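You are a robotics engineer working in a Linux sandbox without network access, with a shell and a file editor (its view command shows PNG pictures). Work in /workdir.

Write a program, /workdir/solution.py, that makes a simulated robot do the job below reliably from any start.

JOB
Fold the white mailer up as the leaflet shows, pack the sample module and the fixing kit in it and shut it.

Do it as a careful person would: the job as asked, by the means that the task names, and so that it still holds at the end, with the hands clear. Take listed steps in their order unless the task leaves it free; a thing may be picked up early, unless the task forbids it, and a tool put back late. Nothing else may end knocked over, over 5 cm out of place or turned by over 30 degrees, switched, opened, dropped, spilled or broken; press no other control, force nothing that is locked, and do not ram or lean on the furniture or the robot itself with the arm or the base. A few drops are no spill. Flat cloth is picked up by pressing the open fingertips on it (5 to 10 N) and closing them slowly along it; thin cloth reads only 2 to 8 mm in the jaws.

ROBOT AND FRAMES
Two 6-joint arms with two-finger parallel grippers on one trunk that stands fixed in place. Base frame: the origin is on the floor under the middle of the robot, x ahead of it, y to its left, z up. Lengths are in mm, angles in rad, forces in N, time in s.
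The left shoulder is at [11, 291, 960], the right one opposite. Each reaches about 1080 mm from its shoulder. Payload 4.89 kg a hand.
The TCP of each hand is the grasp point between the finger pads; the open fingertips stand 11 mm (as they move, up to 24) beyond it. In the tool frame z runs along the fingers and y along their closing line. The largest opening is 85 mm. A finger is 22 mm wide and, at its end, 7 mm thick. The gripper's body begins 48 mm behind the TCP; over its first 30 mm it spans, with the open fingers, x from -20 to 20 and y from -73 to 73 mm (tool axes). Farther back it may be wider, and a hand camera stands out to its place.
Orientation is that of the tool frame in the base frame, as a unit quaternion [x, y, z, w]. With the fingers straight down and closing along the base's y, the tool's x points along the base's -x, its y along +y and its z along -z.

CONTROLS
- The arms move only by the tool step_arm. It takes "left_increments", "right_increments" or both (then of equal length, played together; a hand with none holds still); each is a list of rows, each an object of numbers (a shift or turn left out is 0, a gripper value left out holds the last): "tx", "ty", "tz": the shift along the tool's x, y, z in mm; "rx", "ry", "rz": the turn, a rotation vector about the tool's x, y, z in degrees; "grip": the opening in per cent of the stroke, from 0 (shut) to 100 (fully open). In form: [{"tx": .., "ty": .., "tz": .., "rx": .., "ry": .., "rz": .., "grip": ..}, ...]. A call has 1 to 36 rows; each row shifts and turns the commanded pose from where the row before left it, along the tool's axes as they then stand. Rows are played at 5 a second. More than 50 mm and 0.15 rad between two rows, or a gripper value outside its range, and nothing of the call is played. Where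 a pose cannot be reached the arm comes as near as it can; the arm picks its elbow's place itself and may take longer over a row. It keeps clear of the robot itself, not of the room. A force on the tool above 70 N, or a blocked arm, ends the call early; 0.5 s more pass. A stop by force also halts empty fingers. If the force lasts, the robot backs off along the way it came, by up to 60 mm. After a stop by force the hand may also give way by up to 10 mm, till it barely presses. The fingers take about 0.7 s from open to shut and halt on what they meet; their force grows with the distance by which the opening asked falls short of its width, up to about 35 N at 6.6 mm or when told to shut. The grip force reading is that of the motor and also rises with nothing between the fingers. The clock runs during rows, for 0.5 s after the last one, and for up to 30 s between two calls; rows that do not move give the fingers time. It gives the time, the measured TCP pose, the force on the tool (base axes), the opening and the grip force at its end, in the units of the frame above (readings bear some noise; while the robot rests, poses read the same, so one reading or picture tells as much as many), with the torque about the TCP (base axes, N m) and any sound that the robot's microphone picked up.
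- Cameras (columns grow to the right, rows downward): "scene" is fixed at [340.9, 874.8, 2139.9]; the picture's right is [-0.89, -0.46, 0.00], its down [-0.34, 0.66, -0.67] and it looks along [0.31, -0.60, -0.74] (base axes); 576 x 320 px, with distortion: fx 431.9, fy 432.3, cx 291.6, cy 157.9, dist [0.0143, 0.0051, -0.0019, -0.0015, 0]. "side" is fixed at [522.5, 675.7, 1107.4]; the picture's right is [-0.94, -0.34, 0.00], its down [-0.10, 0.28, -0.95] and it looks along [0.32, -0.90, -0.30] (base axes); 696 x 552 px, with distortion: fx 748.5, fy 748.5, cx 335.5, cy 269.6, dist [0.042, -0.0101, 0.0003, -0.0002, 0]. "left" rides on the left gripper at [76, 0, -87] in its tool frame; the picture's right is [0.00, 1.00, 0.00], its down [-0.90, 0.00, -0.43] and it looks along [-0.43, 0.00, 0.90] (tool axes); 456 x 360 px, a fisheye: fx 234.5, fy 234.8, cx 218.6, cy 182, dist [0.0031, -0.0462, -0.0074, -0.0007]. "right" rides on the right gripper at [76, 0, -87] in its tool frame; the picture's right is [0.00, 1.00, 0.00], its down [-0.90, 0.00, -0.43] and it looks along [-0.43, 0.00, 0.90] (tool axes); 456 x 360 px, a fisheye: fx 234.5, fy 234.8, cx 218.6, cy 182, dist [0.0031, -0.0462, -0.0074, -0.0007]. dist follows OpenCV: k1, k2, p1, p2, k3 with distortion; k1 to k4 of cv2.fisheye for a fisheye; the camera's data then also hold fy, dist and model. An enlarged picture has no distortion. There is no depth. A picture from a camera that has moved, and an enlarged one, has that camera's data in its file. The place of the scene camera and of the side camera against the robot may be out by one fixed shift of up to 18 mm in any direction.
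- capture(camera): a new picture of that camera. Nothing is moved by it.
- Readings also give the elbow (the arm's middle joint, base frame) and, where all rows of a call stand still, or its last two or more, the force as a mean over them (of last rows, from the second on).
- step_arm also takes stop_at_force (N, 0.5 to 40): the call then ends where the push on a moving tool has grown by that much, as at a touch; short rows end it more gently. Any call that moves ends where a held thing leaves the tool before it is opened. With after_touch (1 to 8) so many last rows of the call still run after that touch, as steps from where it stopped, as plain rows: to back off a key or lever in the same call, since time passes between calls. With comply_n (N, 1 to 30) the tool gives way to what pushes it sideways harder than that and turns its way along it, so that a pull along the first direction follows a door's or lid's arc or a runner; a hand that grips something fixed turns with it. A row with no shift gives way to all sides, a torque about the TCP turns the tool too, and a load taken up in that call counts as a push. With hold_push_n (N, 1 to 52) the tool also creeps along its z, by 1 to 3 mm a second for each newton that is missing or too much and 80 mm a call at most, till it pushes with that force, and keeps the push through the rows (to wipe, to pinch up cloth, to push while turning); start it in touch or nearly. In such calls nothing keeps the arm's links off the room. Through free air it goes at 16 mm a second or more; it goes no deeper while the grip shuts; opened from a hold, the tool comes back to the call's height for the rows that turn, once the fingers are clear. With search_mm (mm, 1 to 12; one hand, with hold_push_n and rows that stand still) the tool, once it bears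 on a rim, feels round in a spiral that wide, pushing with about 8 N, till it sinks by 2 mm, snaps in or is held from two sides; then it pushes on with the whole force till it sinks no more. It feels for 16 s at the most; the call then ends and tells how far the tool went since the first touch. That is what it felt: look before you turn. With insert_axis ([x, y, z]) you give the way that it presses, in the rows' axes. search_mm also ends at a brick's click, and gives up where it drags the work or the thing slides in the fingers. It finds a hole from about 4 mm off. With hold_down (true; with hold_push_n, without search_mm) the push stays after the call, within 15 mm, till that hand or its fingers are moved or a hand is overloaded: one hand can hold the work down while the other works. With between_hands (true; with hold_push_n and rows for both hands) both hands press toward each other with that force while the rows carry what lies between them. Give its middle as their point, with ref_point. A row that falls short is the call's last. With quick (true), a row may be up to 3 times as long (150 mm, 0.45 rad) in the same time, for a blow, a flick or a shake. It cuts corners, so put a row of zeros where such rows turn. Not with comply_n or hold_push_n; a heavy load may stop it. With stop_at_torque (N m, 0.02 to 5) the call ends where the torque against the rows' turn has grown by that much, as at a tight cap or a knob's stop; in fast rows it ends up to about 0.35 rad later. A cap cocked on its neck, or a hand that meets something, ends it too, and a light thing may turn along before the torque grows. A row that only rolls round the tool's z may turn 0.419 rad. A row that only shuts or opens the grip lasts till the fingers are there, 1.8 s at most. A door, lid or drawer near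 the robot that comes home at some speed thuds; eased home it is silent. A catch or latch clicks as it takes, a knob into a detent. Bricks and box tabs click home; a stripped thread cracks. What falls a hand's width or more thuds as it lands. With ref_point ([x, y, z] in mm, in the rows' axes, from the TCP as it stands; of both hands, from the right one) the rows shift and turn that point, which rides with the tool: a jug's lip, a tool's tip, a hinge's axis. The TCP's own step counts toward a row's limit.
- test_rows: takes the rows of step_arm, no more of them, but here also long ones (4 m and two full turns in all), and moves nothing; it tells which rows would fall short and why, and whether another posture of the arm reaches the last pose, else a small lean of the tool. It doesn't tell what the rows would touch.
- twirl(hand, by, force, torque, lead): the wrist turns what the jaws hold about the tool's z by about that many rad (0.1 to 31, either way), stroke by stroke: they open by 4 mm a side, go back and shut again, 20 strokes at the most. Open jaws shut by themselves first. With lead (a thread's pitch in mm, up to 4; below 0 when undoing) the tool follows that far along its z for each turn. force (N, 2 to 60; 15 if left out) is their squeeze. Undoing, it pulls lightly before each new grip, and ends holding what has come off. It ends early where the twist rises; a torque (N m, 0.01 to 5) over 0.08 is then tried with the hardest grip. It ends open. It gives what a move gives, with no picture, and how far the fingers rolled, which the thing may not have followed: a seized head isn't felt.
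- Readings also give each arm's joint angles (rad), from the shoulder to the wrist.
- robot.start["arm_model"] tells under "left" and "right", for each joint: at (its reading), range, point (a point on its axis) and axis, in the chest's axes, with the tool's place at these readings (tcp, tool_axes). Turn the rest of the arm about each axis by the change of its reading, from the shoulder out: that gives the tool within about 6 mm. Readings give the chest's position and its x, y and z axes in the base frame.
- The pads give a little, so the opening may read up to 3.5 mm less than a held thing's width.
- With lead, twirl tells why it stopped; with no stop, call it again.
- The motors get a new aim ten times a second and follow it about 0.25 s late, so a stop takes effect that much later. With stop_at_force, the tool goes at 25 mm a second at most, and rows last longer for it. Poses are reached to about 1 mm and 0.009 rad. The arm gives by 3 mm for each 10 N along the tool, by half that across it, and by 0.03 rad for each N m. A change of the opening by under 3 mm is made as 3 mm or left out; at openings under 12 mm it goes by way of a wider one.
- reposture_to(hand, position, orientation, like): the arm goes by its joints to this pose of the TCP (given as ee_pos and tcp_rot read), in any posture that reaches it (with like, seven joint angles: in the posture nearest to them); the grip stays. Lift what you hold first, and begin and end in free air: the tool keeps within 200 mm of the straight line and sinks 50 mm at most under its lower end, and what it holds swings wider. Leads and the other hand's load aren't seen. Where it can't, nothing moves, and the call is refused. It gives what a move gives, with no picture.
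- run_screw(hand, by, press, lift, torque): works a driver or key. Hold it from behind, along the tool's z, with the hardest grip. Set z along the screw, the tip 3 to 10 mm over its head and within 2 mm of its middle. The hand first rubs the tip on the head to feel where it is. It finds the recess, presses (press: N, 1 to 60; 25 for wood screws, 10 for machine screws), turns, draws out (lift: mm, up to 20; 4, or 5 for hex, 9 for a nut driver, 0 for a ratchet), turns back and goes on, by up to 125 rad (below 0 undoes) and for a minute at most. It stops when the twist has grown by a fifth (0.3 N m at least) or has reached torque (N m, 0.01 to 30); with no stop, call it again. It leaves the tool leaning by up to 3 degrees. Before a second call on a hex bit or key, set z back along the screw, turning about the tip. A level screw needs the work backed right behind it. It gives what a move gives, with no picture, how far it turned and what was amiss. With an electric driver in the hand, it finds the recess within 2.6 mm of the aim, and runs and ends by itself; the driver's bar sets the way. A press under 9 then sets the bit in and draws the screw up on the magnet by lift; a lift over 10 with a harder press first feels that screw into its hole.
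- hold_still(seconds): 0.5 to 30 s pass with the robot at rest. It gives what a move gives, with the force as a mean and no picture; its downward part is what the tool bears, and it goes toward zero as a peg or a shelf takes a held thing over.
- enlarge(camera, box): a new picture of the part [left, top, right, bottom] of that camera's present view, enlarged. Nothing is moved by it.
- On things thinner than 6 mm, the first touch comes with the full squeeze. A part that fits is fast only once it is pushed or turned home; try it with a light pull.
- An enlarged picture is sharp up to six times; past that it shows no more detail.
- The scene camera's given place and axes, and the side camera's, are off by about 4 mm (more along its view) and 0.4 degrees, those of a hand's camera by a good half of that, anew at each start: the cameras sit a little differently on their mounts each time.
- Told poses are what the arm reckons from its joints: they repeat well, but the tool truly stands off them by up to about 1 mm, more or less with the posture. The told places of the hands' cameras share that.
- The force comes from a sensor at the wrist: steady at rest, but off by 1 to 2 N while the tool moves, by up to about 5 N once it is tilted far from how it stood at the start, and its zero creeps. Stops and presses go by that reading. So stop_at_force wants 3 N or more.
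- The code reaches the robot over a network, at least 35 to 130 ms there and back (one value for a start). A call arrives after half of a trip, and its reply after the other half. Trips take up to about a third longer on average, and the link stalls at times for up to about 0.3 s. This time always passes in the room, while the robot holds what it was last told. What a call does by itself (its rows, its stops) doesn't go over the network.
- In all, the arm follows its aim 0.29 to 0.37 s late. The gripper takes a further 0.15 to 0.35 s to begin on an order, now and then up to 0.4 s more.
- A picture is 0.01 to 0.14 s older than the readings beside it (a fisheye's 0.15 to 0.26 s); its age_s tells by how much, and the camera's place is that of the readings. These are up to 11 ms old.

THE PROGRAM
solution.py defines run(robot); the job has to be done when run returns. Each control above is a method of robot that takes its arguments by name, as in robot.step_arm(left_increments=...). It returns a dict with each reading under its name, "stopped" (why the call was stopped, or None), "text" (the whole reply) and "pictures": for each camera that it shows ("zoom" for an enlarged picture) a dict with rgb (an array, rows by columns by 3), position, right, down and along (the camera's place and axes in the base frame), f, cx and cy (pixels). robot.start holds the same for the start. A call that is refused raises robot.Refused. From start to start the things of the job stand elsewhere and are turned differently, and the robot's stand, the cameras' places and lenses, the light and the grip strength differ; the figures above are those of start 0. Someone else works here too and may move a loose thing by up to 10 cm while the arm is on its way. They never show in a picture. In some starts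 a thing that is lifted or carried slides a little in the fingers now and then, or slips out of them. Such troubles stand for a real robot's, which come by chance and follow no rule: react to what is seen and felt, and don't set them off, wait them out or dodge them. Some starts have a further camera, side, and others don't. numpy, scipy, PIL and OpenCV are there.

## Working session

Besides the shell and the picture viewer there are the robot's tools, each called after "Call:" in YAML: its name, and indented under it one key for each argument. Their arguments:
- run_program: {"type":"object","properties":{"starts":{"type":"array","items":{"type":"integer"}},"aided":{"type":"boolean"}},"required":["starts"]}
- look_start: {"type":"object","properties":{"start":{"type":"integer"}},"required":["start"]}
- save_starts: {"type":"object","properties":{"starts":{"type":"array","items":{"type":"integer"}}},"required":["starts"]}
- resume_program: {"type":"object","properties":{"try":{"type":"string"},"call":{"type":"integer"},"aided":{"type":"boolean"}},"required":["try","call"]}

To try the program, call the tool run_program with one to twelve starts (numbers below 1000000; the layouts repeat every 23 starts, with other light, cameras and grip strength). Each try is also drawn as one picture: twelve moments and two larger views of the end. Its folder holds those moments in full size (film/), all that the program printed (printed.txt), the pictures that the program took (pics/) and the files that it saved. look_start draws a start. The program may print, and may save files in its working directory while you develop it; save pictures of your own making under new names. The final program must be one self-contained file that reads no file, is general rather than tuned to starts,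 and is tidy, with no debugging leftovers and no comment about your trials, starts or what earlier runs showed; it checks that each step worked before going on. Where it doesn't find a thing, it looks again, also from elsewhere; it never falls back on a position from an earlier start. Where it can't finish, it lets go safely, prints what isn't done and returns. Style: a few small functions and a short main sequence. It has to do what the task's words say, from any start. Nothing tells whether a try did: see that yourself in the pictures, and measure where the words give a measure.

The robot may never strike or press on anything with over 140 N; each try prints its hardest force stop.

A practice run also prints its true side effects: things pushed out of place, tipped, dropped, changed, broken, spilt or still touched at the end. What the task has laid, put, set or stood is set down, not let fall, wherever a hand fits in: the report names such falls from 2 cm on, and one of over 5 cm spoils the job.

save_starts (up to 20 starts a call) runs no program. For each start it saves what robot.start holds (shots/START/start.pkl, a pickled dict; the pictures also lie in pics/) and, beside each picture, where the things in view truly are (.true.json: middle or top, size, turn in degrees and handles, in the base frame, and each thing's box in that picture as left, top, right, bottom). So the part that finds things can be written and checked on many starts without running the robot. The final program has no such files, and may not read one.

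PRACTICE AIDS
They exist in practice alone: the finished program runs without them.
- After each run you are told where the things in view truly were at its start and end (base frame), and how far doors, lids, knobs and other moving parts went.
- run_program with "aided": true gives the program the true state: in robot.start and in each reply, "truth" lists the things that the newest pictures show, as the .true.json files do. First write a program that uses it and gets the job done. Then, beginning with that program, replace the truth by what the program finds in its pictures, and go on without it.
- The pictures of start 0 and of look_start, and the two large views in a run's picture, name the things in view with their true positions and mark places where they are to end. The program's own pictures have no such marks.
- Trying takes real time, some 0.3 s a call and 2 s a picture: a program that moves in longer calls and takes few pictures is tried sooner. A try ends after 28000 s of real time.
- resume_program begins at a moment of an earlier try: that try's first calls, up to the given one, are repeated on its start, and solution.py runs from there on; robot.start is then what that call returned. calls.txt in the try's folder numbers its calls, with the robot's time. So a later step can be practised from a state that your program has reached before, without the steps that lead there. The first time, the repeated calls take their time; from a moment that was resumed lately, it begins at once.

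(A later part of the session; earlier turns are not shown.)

```bash
cd /workdir && cat src/a_base.py src/b_see.py
```

```text
"""Folds the white mailer, packs the sample module and the fixing kit in it and shuts it.

The box's own frame has its origin under the middle of its floor, u to its right, v toward its lid and z up.
Lengths are in mm and angles in degrees.
"""
import re
from collections import namedtuple
from itertools import product

import cv2
import numpy as np
from scipy.ndimage import map_coordinates
from scipy.optimize import least_squares
from scipy.spatial.transform import Rotation

HANDS = ("left", "right")
OTHER = {"left": "right", "right": "left"}
SIDE = {"left": 1, "right": -1}
SHOULDERS = {"left": 60 + 420j, "right": 60 - 420j}  # first joints of the arms, as x + y * 1j
REACH = 885  # from there, with the fingers straight down
TABLE = 740  # height of the packing table
WORK_Y = -60  # where along the table the box is folded
UP = np.array([0.0, 0.0, 1.0])

# A pose of a hand: the point between its fingertips, its tool axes and its opening.
Pose = namedtuple("Pose", "tip axes width")


class Trouble(Exception):
    """A step did not work."""


def require(condition, complaint):
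    if not condition:
        raise Trouble(complaint)


# ---------------------------------------------------------------- geometry

def unit(vector):
    return np.asarray(vector, float) / np.linalg.norm(vector)


def cos(degrees):
    return np.cos(np.radians(degrees))


def sin(degrees):
    return np.sin(np.radians(degrees))


def wrap(degrees):
    return (degrees + 180) % 360 - 180


def finger_length(width):
    """How far the fingertips stand beyond the TCP at this opening."""
    return np.sqrt(57.5**2 - (width / 2 - 5.7) ** 2) - 33


def shifted(pose, by):
    return pose._replace(tip=pose.tip + by)


def drawn_back(pose, distance):
    return shifted(pose, -distance * pose.axes[:, 2])


def at_height(pose, height):
    return shifted(pose, (TABLE + height - pose.tip[2]) * UP)


class Frame:
    """A place, turned about the vertical by yaw and then about its own second axis by roll."""

    def __init__(self, origin, yaw, roll=0):
        self.origin, self.yaw = np.array(origin, float), wrap(yaw)
        self.axes = Rotation.from_euler("ZY", (yaw, roll), degrees=True).as_matrix()

    def points(self, local):
        return self.origin + np.array(local) @ self.axes.T

    def point(self, *local):
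        return self.points(local)

    def pose(self, tip, wrist, camera, width=0):
        """The fingertips at tip, the wrist and the camera in the given directions from them."""
        z = -unit(self.axes @ wrist)
        y = unit(np.cross(z, self.axes @ camera))
        return Pose(self.point(*tip), np.column_stack([np.cross(y, z), y, z]), width)

    def near(self, other, distance, turn):
        return np.linalg.norm(self.origin - other.origin) < distance and abs(wrap(self.yaw - other.yaw)) < turn


def upright(x, y, height, yaw=0, width=0):
    """The fingers straight down, so high above the table; the camera looks along yaw."""
    return Frame((x, y, TABLE), yaw).pose((0, 0, height), UP, (-1, 0, 0), width)


def lean_for(hand, point):
    """By what slope (x + y * 1j) a hand that points down has to lean toward its shoulder to reach the point."""
    inward = SHOULDERS[hand] - point
    return max(abs(inward) - REACH, 0) / 220 * inward / abs(inward)


def between(start, end, step, turn):
    """Poses on the straight way to end, at most step mm and turn degrees apart."""
    spin = Rotation.from_matrix(start.axes.T @ end.axes).as_rotvec()
    count = int(max(np.linalg.norm(end.tip - start.tip) / step, np.degrees(np.linalg.norm(spin)) / turn)) + 1
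    return [Pose(start.tip + part * (end.tip - start.tip), start.axes @ Rotation.from_rotvec(part * spin).as_matrix(),
                 start.width + part * (end.width - start.width)) for part in np.arange(1, count + 1) / count]


# ---------------------------------------------------------------- moving

def row_for(last, pose):
    """The row of step_arm that leads from the last pose to this one."""
    shift = drawn_back(pose, finger_length(pose.width)).tip - drawn_back(last, finger_length(last.width)).tip
    spin = Rotation.from_matrix(last.axes.T @ pose.axes).as_rotvec(degrees=True)
    row = dict(zip(("tx", "ty", "tz", "rx", "ry", "rz"), map(float, [*last.axes.T @ shift, *spin])))
    if pose.width != last.width:
        row["grip"] = float(np.clip(pose.width / 0.85, 0, 100))
    return row


class Bot:
    """Moves the hands through poses. Keeps the newest readings and what is known of the table and the box."""

    def __init__(self, robot):
        self.robot, self.reading = robot, robot.start
        self.aim = {hand: self.pose(hand) for hand in HANDS}
        self.camera_errors = np.zeros((2, 7))
        self.edge = 600  # x of the table's front edge; a rough figure till it has been seen
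        self.ends = None  # y of the table's two ends
        self.box = self.outline = self.holder = None  # the box's place, its present shape and the hand that has it
        self.clicked = False

    def call(self, control, **arguments):
        try:
            reply = getattr(self.robot, control)(**arguments)
        except self.robot.Refused as refusal:
            raise Trouble(str(refusal)) from refusal
        if "left_ee_pos" in reply:
            self.reading = reply
        self.clicked |= "click" in reply["text"]
        return reply

    def wait(self, seconds):
        self.call("hold_still", seconds=seconds)

    def width(self, hand):
        return self.reading[hand + "_grip_width"]

    def force(self, hand):
        return np.array(self.reading[hand + "_ft_force"])

    def has_card(self, hand):
        return self.aim[hand].width == 0 and 1 < self.width(hand) < 5

    def pose(self, hand, width=None):
        """The measured pose, as it would be at the given opening."""
        width = min(85, self.width(hand)) if width is None else width
        axes = Rotation.from_quat(self.reading[hand + "_tcp_rot"]).as_matrix()
        return Pose(self.reading[hand + "_ee_pos"] + finger_length(width) * axes[:, 2], axes, width)

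    def play(self, paths, **options):
        """Plays one pose a row. Tells whether a touch that was asked for ended the call."""
        paths = {hand: path + path[-1:] * (max(map(len, paths.values())) - len(path)) for hand, path in paths.items()}
        while any(paths.values()):
            rows = {hand + "_increments": list(map(row_for, [self.aim[hand], *path], path[:36])) for hand, path in paths.items()}
            stopped = self.call("step_arm", **rows, **options)["stopped"]
            for hand, path in paths.items():
                self.follow(hand, path[:36][-1], stopped or "hold_push_n" in options)
            if not stopped:
                paths = {hand: path[36:] for hand, path in paths.items()}
            elif "as was asked" in stopped:
                return True
            elif "left the tool" in stopped and any("grip" in row for part in rows.values() for row in part):
                done = int(re.search(r"row (\d+)", stopped)[1])  # card that yields to closing fingers is not lost
                paths = {hand: self.path(hand, path[done:] or path[-1:]) for hand, path in paths.items()}
            else:
                raise Trouble(stopped)
        return False

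    def follow(self, hand, aim, interrupted):
        """Notes the hand's new aim: the measured pose where the robot has made it so, or where the free hand is off its aim."""
        now = self.pose(hand, aim.width)
        off = np.linalg.norm(now.tip - aim.tip) + 40 * np.linalg.norm(now.axes - aim.axes)
        adrift = off > 3.5 and np.linalg.norm(self.force(hand)) < (5 if off < 10 else 9)
        self.aim[hand] = now if interrupted or adrift else aim
        require(interrupted or off <= 20, f"the {hand} hand did not get to where it was sent")

    def path(self, hand, poses, step=38, turn=8):
        path = [self.aim[hand]]
        for pose in poses:
            path += between(path[-1], pose, step, turn)
        return path[1:]

    def move(self, hand, *poses, step=38, turn=8, **options):
        return self.play({hand: self.path(hand, poses, step, turn)}, **options)

    def move_both(self, poses):
        self.play({hand: self.path(hand, [pose]) for hand, pose in zip(HANDS, poses)})


# Where the hands look from: x from the table's edge, y outward from the work, height and inward turn.
LOOKOUTS = [(-70, 330, 290, 0), (110, 300, 260, 70), (-30, 200, 260, -20)]


def lookout(bot, hand, number=0, width=0):
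    x, y, height, turn = LOOKOUTS[number]
    return upright(bot.edge + x, WORK_Y + y * SIDE[hand], height, -turn * SIDE[hand], width)


def go_rest(bot, hand, *by_way_of):
    bot.move(hand, *by_way_of, lookout(bot, hand))


def withdraw(bot, hand):
    """Lets go of any card and takes the hand out of the work, the way that its fingers point."""
    pose = bot.aim[hand]
    if pose.tip[2] < TABLE + 250:
        pose = shifted(pose, 5 * UP)._replace(width=min(pose.width + 25, 85) if bot.width(hand) > 1 else 0)
        bot.move(hand, pose)
        bot.move(hand, drawn_back(pose, 100), at_height(drawn_back(pose, 100), 270))
    go_rest(bot, hand)


# ---------------------------------------------------------------- seeing

def colour_mask(rgb, colour):
    """Where the green mat shows, or a thing of the given colour together with the print on it."""
    red, green, blue = cv2.split(cv2.GaussianBlur(np.float32(rgb), (0, 0), 0.6))
    mask = np.uint8({"green": (red < 0.72 * green) & (blue < 1.15 * green) & (green - red > 15),
                     "orange": (red > 1.2 * green) & (blue < 0.75 * green) & (red - blue > 25),
                     "blue": (blue > 1.35 * green) & (blue > 1.8 * red) & (blue - green > 15)}[colour])
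    if colour != "green":
        joined = cv2.morphologyEx(mask, cv2.MORPH_CLOSE, np.ones((5, 5)))
        for contour in cv2.findContours(joined, cv2.RETR_EXTERNAL, cv2.CHAIN_APPROX_SIMPLE)[0]:
            cv2.fillConvexPoly(mask, cv2.convexHull(contour), 1)
    return mask


class View:
    """Where a hand's fisheye camera sees one colour.

    The error holds the camera's shift and turn on its mount, and by how many pixels its rims bleed.
    """

    def __init__(self, picture, colour, error, edge):
        self.camera, self.error, self.edge, self.eye = picture, error, edge, picture["position"]
        self.axes = np.column_stack([picture[axis] for axis in ("right", "down", "along")])
        mask = colour_mask(picture["rgb"], colour)
        inside, outside = (cv2.distanceTransform(part, cv2.DIST_L2, 5) for part in (mask, 1 - mask))
        self.from_rim = np.clip(inside - outside + 0.5 - mask, -99, 99)
        brightness = cv2.blur(picture["rgb"].max(2), (3, 3))
        self.dark = cv2.dilate(np.uint8((brightness < 0.3 * np.percentile(brightness, 90)) & (mask == 0)), np.ones((5, 5)))

    def project(self, points):
        """The rows and columns of these points of the room, and how many mm a pixel spans there."""
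        local = (points - self.eye) @ self.axes
        x, y, z = np.moveaxis(local + self.error[:3] + np.cross(self.error[3:6] / 600, local), -1, 0)
        radius = np.hypot(x, y) + 1e-9
        angle = np.arctan2(radius, z)
        scale = angle * np.polyval([*self.camera["dist"][::-1], 1], np.minimum(angle, 1.3) ** 2) / radius
        pixels = self.camera["cy"] - 0.5 + self.camera["fy"] * scale * y, self.camera["cx"] - 0.5 + self.camera["f"] * scale * x
        return pixels, np.hypot(radius, z) / self.camera["f"]

    def depth(self, points):
        """By how many mm the points appear inside the colour's rim (below 0: outside it)."""
        pixels, span = self.project(points)
        return (map_coordinates(self.from_rim, pixels, order=1, cval=-99) + self.error[6]) * span

    def is_blind(self, points):
        """Whether the points lie outside the picture or behind one of the black grippers."""
        return map_coordinates(self.dark, self.project(points)[0], order=0, cval=1) > 0

    def on_table(self, points):
        """The places of the table's plane that lie behind the points."""
        return self.eye + (points - self.eye) * (self.eye[2] - TABLE) / (self.eye[2] - points[..., 2:])


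def look(bot, hands=HANDS, colour="green"):
    bot.wait(0.5)
    return [View(bot.call("capture", camera=hand)["pictures"][hand], colour, bot.camera_errors[HANDS.index(hand)], bot.edge)
            for hand in hands]


def shows(views, points):
    """For each point, whether any view has its colour there. Where the mat shows, nothing is in the way."""
    return np.any([view.depth(points) > 0 for view in views], 0)


def dotted(corners, spacing=8):
    """Points along the line through the corners."""
    return np.vstack([np.linspace(start, end, int(np.linalg.norm(end - start) / spacing) + 1, endpoint=False)
                      for start, end in zip(corners, corners[1:])])


def flat_shape(line, *walls):
    """Card that lies on the table, given by the right half of its outline. Walls (v from, v to, height) hide some of it."""
    half = dotted(np.array([(u, v, 1.4) for u, v in line]))
    points = np.vstack([half, half * (-1, 1, 1)])

    def outline(view, place):
        u, v, z = np.linspace(points, (view.eye - place.origin) @ place.axes, 80).T
        return points[~np.any([(abs(u) < 148) & (near < v) & (v < far) & (z < top) for near, far, top in walls] + [z < 0], (0, 2))]
    return outline


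def block_shape(length, width, height):
    """A block, whose outline depends on where it is seen from."""
    corners = np.array([(u * length / 2, v * width / 2, z) for u in (-1, 1) for v in (-1, 1) for z in (0, height)])

    def outline(view, place):
        order = cv2.convexHull(np.float32(view.on_table(place.points(corners))[:, :2]), returnPoints=False)[:, 0]
        return dotted(corners[[*order, order[0]]], 4)
    return outline


FRONT_LINE = [(12, -118.5), (95, -118.5), (119, -114), (143.5, -100), (143.5, -56)]
SIDE_LINE = [(146, -55), (163, -55), (170, -51), (232.3, -48.3), (233.5, 0), (232.3, 48.3), (170, 51), (163, 55), (146, 55)]
LID_LINE = [(143.5, 56), (143.5, 100), (119, 114), (96, 119), (116, 133), (142.7, 166), (142.7, 197.5), (87, 217), (82.5, 224),
            (82.5, 262), (76, 276), (62, 282.5), (0, 282.5)]
FLAT = flat_shape(FRONT_LINE + SIDE_LINE + LID_LINE)
BACK_UP = flat_shape(FRONT_LINE + SIDE_LINE, (10, 75, 230))
ENDS_UP = flat_shape(SIDE_LINE, (25, 85, 230), (-72, -50, 66))


def tray_shape(view, place):
    points = block_shape(199, 111, 68)(view, place)
    return points[(points[:, 1] < 45) | (points[:, 2] < 55)]  # the lid rises from the rest


def sighted(view, shape, place):
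    """The points of the shape's outline that should show in the view against the mat."""
    points = shape(view, place)
    there = place.points(points)
    return points[(view.on_table(there)[:, 0] > view.edge + 10) & ~view.is_blind(there)]


def misfits(views, outlines, height, places):
    """How far the outlines' points appear off the colour's rim, for any number of places (x, y, yaw)."""
    x, y, yaw = np.moveaxis(np.asarray(places), -1, 0)[..., None]
    results = []
    for view, points in zip(views, outlines):
        u, v, z = points.T
        there = np.broadcast_arrays(x + u * cos(yaw) - v * sin(yaw), y + u * sin(yaw) + v * cos(yaw), height + z)
        results.append(view.depth(np.stack(there, -1)))
    return np.concatenate(results, -1)


def search(views, shape, place, reach, turn):
    """The place within reach and turn of this one where the shape's outline best follows the colour's rim."""
    for step, twist in ((15, 8), (6, 3), (2.5, 1)):
        outlines = [points[::len(points) // 60 + 1] for points in (sighted(view, shape, place) for view in views)]
        shifts, turns = np.arange(-reach, reach + 1, step), np.arange(-turn, turn + 0.1, twist)
        places = (*place.origin[:2], place.yaw) + np.stack(np.meshgrid(shifts, shifts, turns), -1).reshape(-1, 3)
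        costs = [np.minimum(abs(misfits(views, outlines, place.origin[2], part)), 1.5 * step).sum(-1)
                 for part in np.array_split(places, len(places) // 4000 + 1)]
        x, y, yaw = places[np.argmin(np.concatenate(costs))]
        place, reach, turn = Frame((x, y, place.origin[2]), yaw), 2 * step, 2 * twist
    return place


def refine(views, shape, place, errors=np.zeros((0, 7))):
    """The best place near this one, and the share of the outline that fits. Given camera errors are corrected too."""
    outlines = [sighted(view, shape, place) for view in views]

    def residuals(values):
        errors[:] = values[3:].reshape(-1, 7)
        misses = misfits(views, outlines, place.origin[2], values[:3])
        return np.r_[misses / np.hypot(1, misses / 2.5), 2 * values[3:]]
    values = least_squares(residuals, np.r_[place.origin[:2], place.yaw, errors.ravel()]).x
    fitting = abs(residuals(values)[:sum(map(len, outlines))]) < 2
    return Frame((*values[:2], place.origin[2]), values[2]), fitting.sum() / max(len(fitting), 30)


def locate(views, shape, guesses, reach, turn):
    """The best fit round any of the guesses, and its share. A very good fit ends the search."""
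    fits = []
    for guess in guesses:
        fits.append(refine(views, shape, search(views, shape, guess, reach, turn)))
        if fits[-1][1] > 0.85:
            break
    return max(fits, key=lambda fit: fit[1])


def table_map(views, xs, ys, height=0):
    """A picture from above, with a row for each x and a column for each y, of where the views' colour shows."""
    return np.uint8(shows(views, np.stack(np.meshgrid(xs, ys, TABLE + height, indexing="ij"), -1)[:, :, 0]))


def survey(bot):
    """Finds the table's edge and ends and the flat blank, and from the blank how the cameras sit on the hands."""
    views = []
    for number in range(len(LOOKOUTS))[::-1]:
        bot.move_both([lookout(bot, hand, number) for hand in HANDS])
        views += look(bot)
    xs, ys = np.arange(400, 1100, 2), np.arange(-1000, 700, 10)
    mat = table_map(views, xs, ys)
    columns = mat.sum(0) > 60
    require(columns.any(), "the table is not in view")
    bot.edge, bot.ends = np.median(xs[mat[:, columns].argmax(0)]), ys[columns][[0, -1]]
    bot.camera_errors[:] = 0
    place, _ = locate(views, FLAT, [Frame((bot.edge + 200, WORK_Y - 140, TABLE), yaw) for yaw in range(0, 360, 24)], 270, 8)
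    bot.box, share = refine(views, FLAT, place, bot.camera_errors)
    require(share > 0.65, "the flat blank was not found")
    bot.outline = FLAT


def find_box(bot):
    """Looks for the box from one lookout after the other. Gives the views in which it was found."""
    shifts = (0, 60, -60, 120, -120)
    for number in range(len(LOOKOUTS)):
        if number:
            bot.move_both([lookout(bot, hand, number) for hand in HANDS])
        views = look(bot)
        if number:
            bot.move_both([lookout(bot, hand) for hand in HANDS])
        turns = (0, 70, -70) if number else (0,)
        guesses = [Frame(bot.box.origin + (x, y, 0), bot.box.yaw + turn) for turn, x, y in product(turns, shifts, shifts)]
        place, share = locate(views, bot.outline, guesses, 30, 40)
        if share > 0.65:
            bot.box = place
            return views
    raise Trouble("the box was not found")


def confirm_box(bot, hand):
    """Checks with the resting hand's camera that the box is where it is taken to be."""
    place, share = refine(look(bot, [hand]), bot.outline, bot.box)
    require(share > 0.65 and place.near(bot.box, 10, 4), "the box has moved")


def is_clear(views, box, points):
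    """Whether the mat shows through most of these points of the box's frame."""
    return shows(views, box.points(points)).mean() > 0.6
```

```bash
cd /workdir && cat src/d_push.py src/e_fold.py
```

```text
# ---------------------------------------------------------------- sliding the flat blank

# Points of the blank as u + v * 1j: its centre of weight, its outermost corners, and its inner corners (nooks)
# with the way that each one opens.
WEIGHT, WEIGHT_SPREAD = 55j, 145
EXTREMES = np.array([235 + 50j, 235 - 50j, 143 - 110j, 143 + 197j, 75 + 282j])
EXTREMES = np.r_[EXTREMES, -EXTREMES.conj()]
NOOKS = [(155 + 66j, 45), (155 - 66j, -45), (128 + 122j, 5), (95 + 229j, 35)]
NOOKS += [(-place.conjugate(), 180 - way) for place, way in NOOKS]
CLEARED = {"left": WORK_Y + 290, "right": WORK_Y - 520}  # the stretch of the table that is cleared for the blank


def spun(degrees):
    return np.exp(1j * np.radians(degrees))


def can_draw(hand, track):
    """How far along the track the hand gets. Fingertips that are slid away from their shoulder dig into the mat."""
    distance = abs(track - SHOULDERS[hand])
    return np.logical_and.accumulate((distance[..., 1:] < REACH + 70) & (np.diff(distance) < 5), -1)


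def pushes(place, heading, edge):
    """Where pushing in each nook would take blanks at these places and headings, the finger's way, and the cost of it.

    The axes of the results are: blank, nook, direction of the push, length of the push.
    """
    nook, opening = (np.array(column)[:, None, None] for column in zip(*NOOKS))
    slant, length = np.linspace(-48, 48, 7)[:, None], np.arange(0, 330, 15)
    force, arm = -spun(opening + slant), nook - WEIGHT
    rate = (arm.conj() * force).imag / WEIGHT_SPREAD**2 + 1e-9
    turn = np.exp(1j * rate * length / abs(force + 1j * rate * arm))
    place, heading = np.reshape([place, heading], (2, -1, 1, 1, 1))
    weight = place + heading * (WEIGHT + force * (turn - 1) / (1j * rate))
    heading = heading * turn
    place = weight - heading * WEIGHT
    finger = place + heading * nook
    corners = place + heading * EXTREMES.reshape(-1, 1, 1, 1, 1)
    trespasses = (edge + 50 - weight.real, CLEARED["right"] - corners.imag.min(0), corners.imag.max(0) - CLEARED["left"],
                  np.minimum(corners.real - edge - 365, WORK_Y - 150 - corners.imag).max(0))  # the leaflet's corner of the table
    safe = np.all([depth <= np.maximum(depth[..., :1] + 2, 0) for depth in trespasses], 0) & (finger.real > edge + 25)
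    track = np.concatenate([(finger + 16 * heading * spun(opening))[..., :1], finger], -1)
    allowed = np.logical_and.accumulate(safe & np.any([can_draw(hand, track) for hand in HANDS], 0), -1)
    return place, heading, track, np.where(allowed & (length > 20), 1 + length / 500 + (slant / 100) ** 2, np.inf)


def lid_misfit(place, heading, edge, spare):
    """By how many mm the blank misses lying with a corner of its lid over the table's edge, with some to spare."""
    corner = (place + heading * (-np.sign(heading.real) * 41 + 255j)).real
    weight = (place + heading * WEIGHT).real
    slant = np.degrees(np.arctan2(heading.imag, abs(heading.real)))
    misses = (corner - edge + 12, edge + 15 - weight, 3 * (abs(slant - 25) - 20), (abs(place.imag - WORK_Y) - 185) / 4.5)
    return sum(np.maximum(miss + spare, 0) for miss in misses)


def plan_push(box, edge):
    """The first of a few pushes that bring the blank to the edge: the hand, its fingertips' way and the blank's."""
    places, headings, tracks, cost = pushes(complex(*box.origin[:2]), spun(box.yaw), edge)
    require(np.isfinite(cost).any(), "the blank is out of reach")
    place, heading, first, plans = places, headings, np.arange(cost.size).reshape(cost.shape), []
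    for _ in range(4):
        place, heading, first, cost = (np.broadcast_to(part, cost.shape)[np.isfinite(cost)] for part in (place, heading, first, cost))
        if not len(cost) or plans and cost.min() > min(plans)[0]:
            break
        misfit = lid_misfit(place, heading, edge, 25)
        total = cost + misfit / 40 + 3 * (lid_misfit(place, heading, edge, 6) > 0)
        plans.append((total.min(), first[total.argmin()]))
        order = np.argsort(cost + misfit / 300)
        cells = np.round([place.real / 30, place.imag / 40, np.angle(heading, deg=True) / 10]).T @ (1e6, 1e3, 1)
        kept = order[np.sort(np.unique(cells[order], return_index=True)[1])[:200]]
        place, heading, _, further = pushes(place[kept], heading[kept], edge)
        first, cost = first[kept].reshape(-1, 1, 1, 1), cost[kept].reshape(-1, 1, 1, 1) + further
    _, nook, slant, length = np.unravel_index(min(plans)[1], places.shape)
    track = tracks[0, nook, slant, :length + 2]
    hand = min(HANDS, key=lambda hand: (not can_draw(hand, track).all(), abs(track - SHOULDERS[hand]).max()))
    return hand, track, [Frame((place.real, place.imag, TABLE), np.angle(heading, deg=True))
                         for place, heading in zip(places[0, nook, slant], headings[0, nook, slant])]


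def push_along(bot, hand, track, places):
    """Draws the shut fingertips along the mat. They bear on it lightly, else they would climb onto the card."""
    lean = lean_for(hand, track[abs(track - SHOULDERS[hand]).argmax()])
    start, *poses = (Frame((point.real, point.imag, TABLE), 0).pose((0, 0, 11 * abs(lean)), (lean.real, lean.imag, 1), (-1, 0, 0))
                     for point in track)
    bot.move(hand, shifted(start, 120 * UP), shifted(start, 30 * UP))
    confirm_box(bot, OTHER[hand])
    bot.move(hand, shifted(start, 8 * UP))
    unloaded = bot.force(hand)[2]
    require(bot.move(hand, shifted(start, -8 * UP), step=2, stop_at_force=4), "the fingertips did not meet the mat")
    mat = bot.aim[hand].tip[2]
    height = mat - 2 - TABLE
    bot.move(hand, at_height(bot.aim[hand], height))
    for first in range(0, len(poses), 4):
        way, bot.box = [at_height(pose, height) for pose in poses[first:first + 4]], places[first]
        if bot.move(hand, *way, step=8, stop_at_force=20) or bot.pose(hand).tip[2] > mat + 2:
            break
        height += np.clip((bot.force(hand)[2] - unloaded - 6) / 3, -1, 1)
    bot.move(hand, shifted(bot.aim[hand], 10 * UP), step=5)
    go_rest(bot, hand, shifted(bot.aim[hand], 140 * UP))


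def slide_to_edge(bot):
    """Pushes the blank by its inner corners till a corner of its lid lies over the table's edge."""
    for _ in range(10):
        find_box(bot)
        if lid_misfit(complex(*bot.box.origin[:2]), spun(bot.box.yaw), bot.edge, 0) == 0:
            return
        push_along(bot, *plan_push(bot.box, bot.edge))
    raise Trouble("the blank could not be slid to the table's edge")


# ---------------------------------------------------------------- raising the back wall and the front wall

def edge_hand(box):
    """The hand on whose side the box has its nearer end."""
    return "right" if cos(box.yaw) < 0 else "left"


def hold_down(bot, hand, pose):
    """Presses the fingertips on the card at pose and leaves them pressing."""
    bot.move(hand, drawn_back(pose, 110), shifted(pose, 5 * UP))
    bot.play({hand: [bot.aim[hand]] * 7}, hold_push_n=20, hold_down=True, insert_axis=list(pose.axes.T @ -UP))
    require(bot.force(hand)[2] > 10, "the hand found nothing to hold down")


def let_up(bot, hand):
    pose = shifted(bot.aim[hand], 12 * UP)
    go_rest(bot, hand, pose, drawn_back(pose, 130))


def behind_wall(crease, along, angle, radius, slope):
    """The shut fingers against the outer face of a wall that is raised by angle, the hand rising at slope."""
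    gap = 1.4 + 11 * abs(cos(angle - slope))
    tip = (radius * cos(angle) + gap * sin(angle), along, 1.5 + radius * sin(angle) - gap * cos(angle))
    return crease.pose(tip, (cos(slope), 0, sin(slope)), (sin(slope), 0, -cos(slope)))


def sweep(crease, keys):
    """Poses along the arc through keys of (along, angle, radius, slope)."""
    poses = []
    for start, end in zip(keys, keys[1:]):
        count = int(max(abs(end[1] - start[1]) / 6, abs(end[2] - start[2]) / 16)) + 1
        poses += [behind_wall(crease, *key) for key in np.linspace(start, end, count + 1)[1:]]
    return poses


def scoop(bot, hand, crease, under, length):
    """Brings the fingertips from above round the end of an overhanging flap to the pose under it."""
    outside = shifted(under, crease.axes[:, 0] * (length + 25 - (under.tip - crease.origin) @ crease.axes[:, 0]))
    bot.move(hand, shifted(outside, 130 * UP), outside)
    require(not bot.move(hand, under, step=15, stop_at_force=15), "the fingertips did not get under the card")


def raise_back_wall(bot):
    """Lifts the lid by its overhanging corner and bends the back wall far over, so that it springs back upright."""
    if bot.outline is FLAT:
        slide_to_edge(bot)
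    else:
        find_box(bot)
    box = bot.box
    hand = edge_hand(box)
    crease, side = Frame(box.point(0, 54, 0), box.yaw + 90), SIDE[hand]
    keys = [(55 * side, -3, 205, 26), (55 * side, 45, 205, 26), (35 * side, 75, 100, 40), (10 * side, 126, 100, 88),
            (10 * side, 132, 52, 88), (10 * side, 155, 52, 88), (10 * side, 169, 52, 88),
            (10 * side, 120, 52, 82), (10 * side, 70, 52, 35)]
    hold_down(bot, OTHER[hand], box.pose((0, -30, 9.6), (0, -sin(38), cos(38)), (0, -1, 0)))
    confirm_box(bot, hand)
    scoop(bot, hand, crease, behind_wall(crease, *keys[0]), 229)
    bot.outline = BACK_UP
    bot.move(hand, *sweep(crease, keys[:4]))
    let_up(bot, OTHER[hand])
    for stage, seconds in ((keys[3:6], 3), (keys[5:7], 5)):  # the crease needs time to yield
        bot.move(hand, *sweep(crease, stage))
        bot.wait(seconds)
    bot.move(hand, *sweep(crease, keys[6:]))
    go_rest(bot, hand, drawn_back(bot.aim[hand], 120))
    views = find_box(bot)
    require(is_clear(views, bot.box, [(75 * side, v, 0) for v in (95, 110, 125)]), "the back wall does not stand")


def lid_hold(box, hand, behind=50, width=0):
    return box.pose((0, behind, 190), UP, (-SIDE[hand], 0, 0), width)


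def carry_by_lid(bot, hand, goal):
    """Takes the upright lid by its faces and sets the box down at goal. Its place is noted on the way, should it slip."""
    start, opened = bot.box, lid_hold(bot.box, hand, 15, 85)
    bot.move(hand, at_height(opened, 290), at_height(opened, 250))
    confirm_box(bot, OTHER[hand])
    require(not bot.move(hand, at_height(opened, 180), stop_at_force=6), "the fingers came down on the lid")
    bot.move(hand, lid_hold(start, hand), step=8)
    require(bot.has_card(hand), "the lid is not between the fingers")
    for part in np.linspace(0, 1, 4):
        bot.box = Frame(start.origin + part * (goal.origin - start.origin), start.yaw + part * wrap(goal.yaw - start.yaw))
        bot.move(hand, shifted(lid_hold(bot.box, hand), 35 * UP))
    bot.move(hand, shifted(lid_hold(goal, hand), 3 * UP), stop_at_force=3)
    bot.move(hand, bot.aim[hand]._replace(width=85))
    go_rest(bot, hand, at_height(bot.aim[hand], 290))


def raise_front_wall(bot):
    """Turns the box till one end of its front wall lies over the table's edge, and bends that wall far over."""
    find_box(bot)
    hand = edge_hand(bot.box)
    side = SIDE[hand]
    goal = Frame((bot.edge + 70, WORK_Y, TABLE), -90 + 25 * side)
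    for _ in range(2):
        if not bot.box.near(goal, 14, 6):
            carry_by_lid(bot, hand, goal)
            find_box(bot)
    box = bot.box
    require(box.near(goal, 14, 6), "the front wall does not lie over the table's edge")
    crease = Frame(box.point(0, -54, 0), box.yaw - 90)
    keys = [(-55 * side, -10, 48, 30), (-55 * side, 70, 50, 30), (-55 * side, 124, 50, 55), (-45 * side, 152, 50, 72),
            (-45 * side, 120, 50, 60), (-45 * side, 65, 50, 35)]
    hold_down(bot, OTHER[hand], box.pose((55 * side, 27, 8), (1.1 * side, -0.1, 1), (0, -1, 0)))
    confirm_box(bot, hand)
    scoop(bot, hand, crease, behind_wall(crease, *keys[0]), 65)
    bot.outline = ENDS_UP
    bot.move(hand, *sweep(crease, keys[:4]))
    bot.wait(4)
    bot.move(hand, *sweep(crease, keys[3:]))
    bot.move(hand, drawn_back(bot.aim[hand], 60))
    let_up(bot, OTHER[hand])
    go_rest(bot, hand)
    views = find_box(bot)
    require(is_clear(views, bot.box, [(u * side, -95, 0) for u in (70, 90, 110)]), "the front wall does not stand")


# ---------------------------------------------------------------- folding the sides, while one hand has the front wall

def from_side(box, hand, tip, slope, width=0, swing=0):
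    """The hand at its own side of the box, rising at slope. The first figure of tip counts outward from the middle."""
    side = -SIDE[hand]
    wrist = (side * cos(slope) * cos(swing), cos(slope) * sin(swing), sin(slope))
    return box.pose((side * tip[0], *tip[1:]), wrist, (side * sin(swing), -cos(swing), 0), width)


def beside(box, hand):
    return from_side(box, hand, (215, -60, 170), 45)


def on_side(hand, points):
    """Points of the box's frame at this hand's side."""
    return np.multiply(points, (-SIDE[hand], 1, 1))


def front_hold(box, hand, width=0, lean=15):
    """Where a hand takes the front wall by its faces, away from the other hand's side."""
    along = np.array((0, -sin(lean), cos(lean)))
    return box.pose((-45 * SIDE[hand], -54, 1.5) + 14 * along, along - (0.2 * SIDE[hand], 0, 0), (-SIDE[hand], 0, 0), width)


def take_front_wall(bot, hand, lean=15):
    opened = drawn_back(front_hold(bot.box, hand, 60, lean), 7)
    bot.move(hand, shifted(drawn_back(opened, 80), 110 * UP), drawn_back(opened, 80), drawn_back(opened, 55))
    require(not bot.move(hand, opened, stop_at_force=8), "the fingers came down on the front wall")
    bot.move(hand, front_hold(bot.box, hand, 0, lean))
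    require(bot.has_card(hand), "the front wall is not between the fingers")


def lower_box(bot):
    """Sets the lifted box down on its place. If it touches early, it has slid in the fingers, which then take it anew."""
    if bot.move(bot.holder, front_hold(bot.box, bot.holder), turn=4, stop_at_force=6):
        regrip(bot)


def regrip(bot):
    hand = bot.holder
    bot.move(hand, drawn_back(bot.aim[hand]._replace(width=20), 2))
    bot.move(hand, drawn_back(front_hold(bot.box, hand, 20), 3), turn=4)
    bot.move(hand, front_hold(bot.box, hand))
    require(bot.has_card(hand), "the front wall is not between the fingers")


def let_go(bot, then):
    """The hand that has the box opens, draws back and goes on to that pose."""
    hand, bot.holder = bot.holder, None
    bot.move(hand, drawn_back(bot.aim[hand]._replace(width=44), 3))
    bot.move(hand, drawn_back(bot.aim[hand], 90), then)


def free_hands(bot):
    """Brings both hands to rest."""
    if bot.holder:
        let_go(bot, lookout(bot, bot.holder))
    bot.move_both([lookout(bot, hand) for hand in HANDS])


def bring_to_workplace(bot):
    """Takes the box by its front wall and sets it square before the robot."""
    free_hands(bot)
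    find_box(bot)
    take_front_wall(bot, "left")
    bot.box = Frame((bot.edge + 115, WORK_Y, TABLE), -90)
    bot.move("left", shifted(bot.aim["left"], 6 * UP), shifted(front_hold(bot.box, "left"), 6 * UP), step=20, turn=5)
    bot.holder = "left"
    lower_box(bot)
    confirm_box(bot, "right")


def hold_for(bot, hand, lean=15):
    """Has the other hand hold the front wall, so that this one is free for its own side."""
    holder = OTHER[hand]
    if bot.holder == holder:
        bot.move(holder, front_hold(bot.box, holder, 0, lean), turn=4)
    else:
        take_front_wall(bot, holder, lean)
        if bot.holder:
            let_go(bot, shifted(beside(bot.box, hand), 40 * UP))
        bot.holder = holder
    bot.move(hand, beside(bot.box, hand))


def along_lid(angle):
    """The direction so many degrees forward of upright."""
    return np.array((0, -sin(angle), cos(angle)))


def wing_hold(box, wall, lid, width=0):
    """Where the right hand takes the lid's wing by its faces, with the back wall and the lid at these angles."""
    along = along_lid(lid)
    return box.pose((112, 54, 1.5) + 65 * along_lid(wall) + 62 * along, (1, 0, 0) + 0.2 * along, along, width)


def lean_lid_back(bot, lid):
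    """Stands the back wall upright and bends the lid, which now leans by about lid, back out of the way."""
    hold_for(bot, "right")
    opened = wing_hold(bot.box, -8, lid, 85)
    bot.move("right", shifted(drawn_back(opened, 110), 40 * UP), drawn_back(opened, 50))
    require(not bot.move("right", opened, stop_at_force=6), "the fingers ran into the lid's wing")
    bot.move("right", opened._replace(width=0))
    require(bot.has_card("right"), "the lid's wing is not between the fingers")
    bot.move("right", wing_hold(bot.box, 2, -45), step=10, turn=4)
    bot.wait(2)
    bot.move("right", wing_hold(bot.box, 2, -15), step=10, turn=5)
    opened = wing_hold(bot.box, -3, -18, 60)
    bot.move("right", opened, drawn_back(opened, 50), shifted(drawn_back(opened, 110), 40 * UP), beside(bot.box, "right"))


def fold_round(bot, hand, crease, end, gap, seconds=0):
    """Pushes a flap with an upright crease round onto its panel, so that it springs back square.

    The panel is at the front (end -1) or the back (end 1). The fingertips stop gap short of it.
    """
    track = [(75, -52, 0), (34, -52, 0), (34, -5, 0), (26, 15, 0), (12, 28, 3), (-5, 33, 6), (-22, 32, 9), (-30, gap + 5, 10),
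             (-34, gap, 10), (-25, gap + 10, 10), (-5, 37, 6), (25, 39, 0), (75, 39, 0)]
    poses = [from_side(bot.box, hand, np.add(crease, (out, -end * inward, 0)), 32, swing=-end * swing) for out, inward, swing in track]
    bot.move(hand, poses[0])
    bot.move(hand, *poses[1:9], *[poses[8]] * round(5 * seconds), step=12)
    bot.move(hand, *poses[9:], step=20)


def fold_ears(bot, hand):
    hold_for(bot, hand)
    for end in (-1, 1):
        fold_round(bot, hand, (95, 59 * end, 22), end, 17.5)
    bot.move(hand, from_side(bot.box, hand, (185, 70, 100), 45))
    views = look(bot, [hand])
    for end in (-1, 1):
        require(is_clear(views, bot.box, on_side(hand, [(u, 60 * end, 40) for u in (122, 128, 134)])), "an ear still sticks out")
    bot.move(hand, beside(bot.box, hand))


def leading_finger(box, hand, out, along, height, slope, width):
    """The hand with the inner face of its inner finger's tip at a place measured from the side wall's foot."""
    return from_side(box, hand, (98 + out + width / 2 * sin(slope), along, height - width / 2 * cos(slope)), slope, width)


def raise_side_wall(bot, hand):
    """The other hand tips the box, so that this one gets under its side wall and bends it up."""
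    hold_for(bot, hand)
    box, holder, side = bot.box, OTHER[hand], SIDE[hand]
    tipped = Frame(box.point(3 * side, 0, 32), box.yaw, 11 * side)
    under = [(155, 14), (112, 14)]
    up = [(108, 32), (96, 58), (76, 83), (50, 99), (22, 107), (-6, 108), (12, 80), (14, 50)]
    away = [(25, 70), (80, 65), (105, 48), (160, 55)]
    under, up, away = ([leading_finger(box, hand, out, -15, height, 40, 0) for out, height in keys] for keys in (under, up, away))
    bot.move(hand, shifted(under[0], 40 * UP), under[0])
    bot.move(holder, front_hold(tipped, holder), turn=4)
    blocked = bot.move(hand, under[1], stop_at_force=4)
    if blocked:
        bot.move(hand, under[0])
    lower_box(bot)
    require(not blocked, "the fingers did not get under the side wall")
    bot.move(hand, *up, step=14)
    upright_wall = leading_finger(box, hand, 0.8, -15, 50, 40, 0)
    touched = bot.move(hand, shifted(upright_wall, 12 * side * box.axes[:, 0]), step=2, stop_at_force=4)
    offset = (bot.aim[hand].tip - upright_wall.tip) @ box.axes[:, 0]
    bot.move(hand, *away, beside(box, hand), step=30)
    require(touched and is_clear(look(bot, [hand]), box, on_side(hand, [(215, v, 0) for v in (-35, -20, -5)])), "the side wall has not risen")
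    log("   OFFSET", offset)
    if abs(offset) > 2.2:
        bot.box = Frame(box.point(offset, 0, 0), box.yaw)
        regrip(bot)


def roll_side_wall(bot, hand):
    """Rolls the inner wall over the ears, pinches it to the outer wall and presses its tabs into their slots."""
    hold_for(bot, hand, lean=0)
    box = bot.box
    lift = [(150, -15, 55, 40, 0), (100, -15, 55, 40, 0), (75, -15, 82, 40, 0), (50, -15, 98, 40, 24), (25, -15, 107, 40, 48)]
    over = [(5, -10, 110, 45, 48), (-18, -5, 105, 55, 48), (-36, -5, 92, 65, 48)]
    down = [(-43, -5, 72, 75, 48), (-44, -5, 55, 85, 48), (-43, -5, 36, 90, 48)]
    lift, over, down = ([leading_finger(box, hand, *key) for key in keys] for keys in (lift, over, down))
    bot.move(hand, lift[0])
    bot.move(hand, *lift[1:], step=14)
    bot.move(hand, *over, step=10)
    bot.move(hand, *down, step=8)
    bot.move(hand, leading_finger(box, hand, -28, -5, 15, 90, 31), step=4)
    bot.move(hand, leading_finger(box, hand, -14, -5, 19, 90, 17), step=3)
    bot.move(hand, from_side(box, hand, (95, -5, 22), 90, 12), step=1)
    bot.move(hand, from_side(box, hand, (95, -5, 22), 90, 7))
    bot.move(hand, from_side(box, hand, (95, -5, 17), 90, 7), step=1)
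    bot.move(hand, from_side(box, hand, (93, -5, 22), 90, 30))
    ridge = from_side(box, hand, (93, -5, 70), 90)
    bot.move(hand, at_height(bot.aim[hand], 95))
    bot.move(hand, at_height(ridge, 95))
    require(not bot.move(hand, at_height(ridge, 72), stop_at_force=10), "the inner wall has not stayed down")
    bot.play({hand: [ridge] * 20}, hold_push_n=22)
    bot.move(hand, at_height(ridge, 150))
    require(bot.clicked, "the side wall's tabs did not click home")
    bot.clicked, bot.outline = False, tray_shape
```

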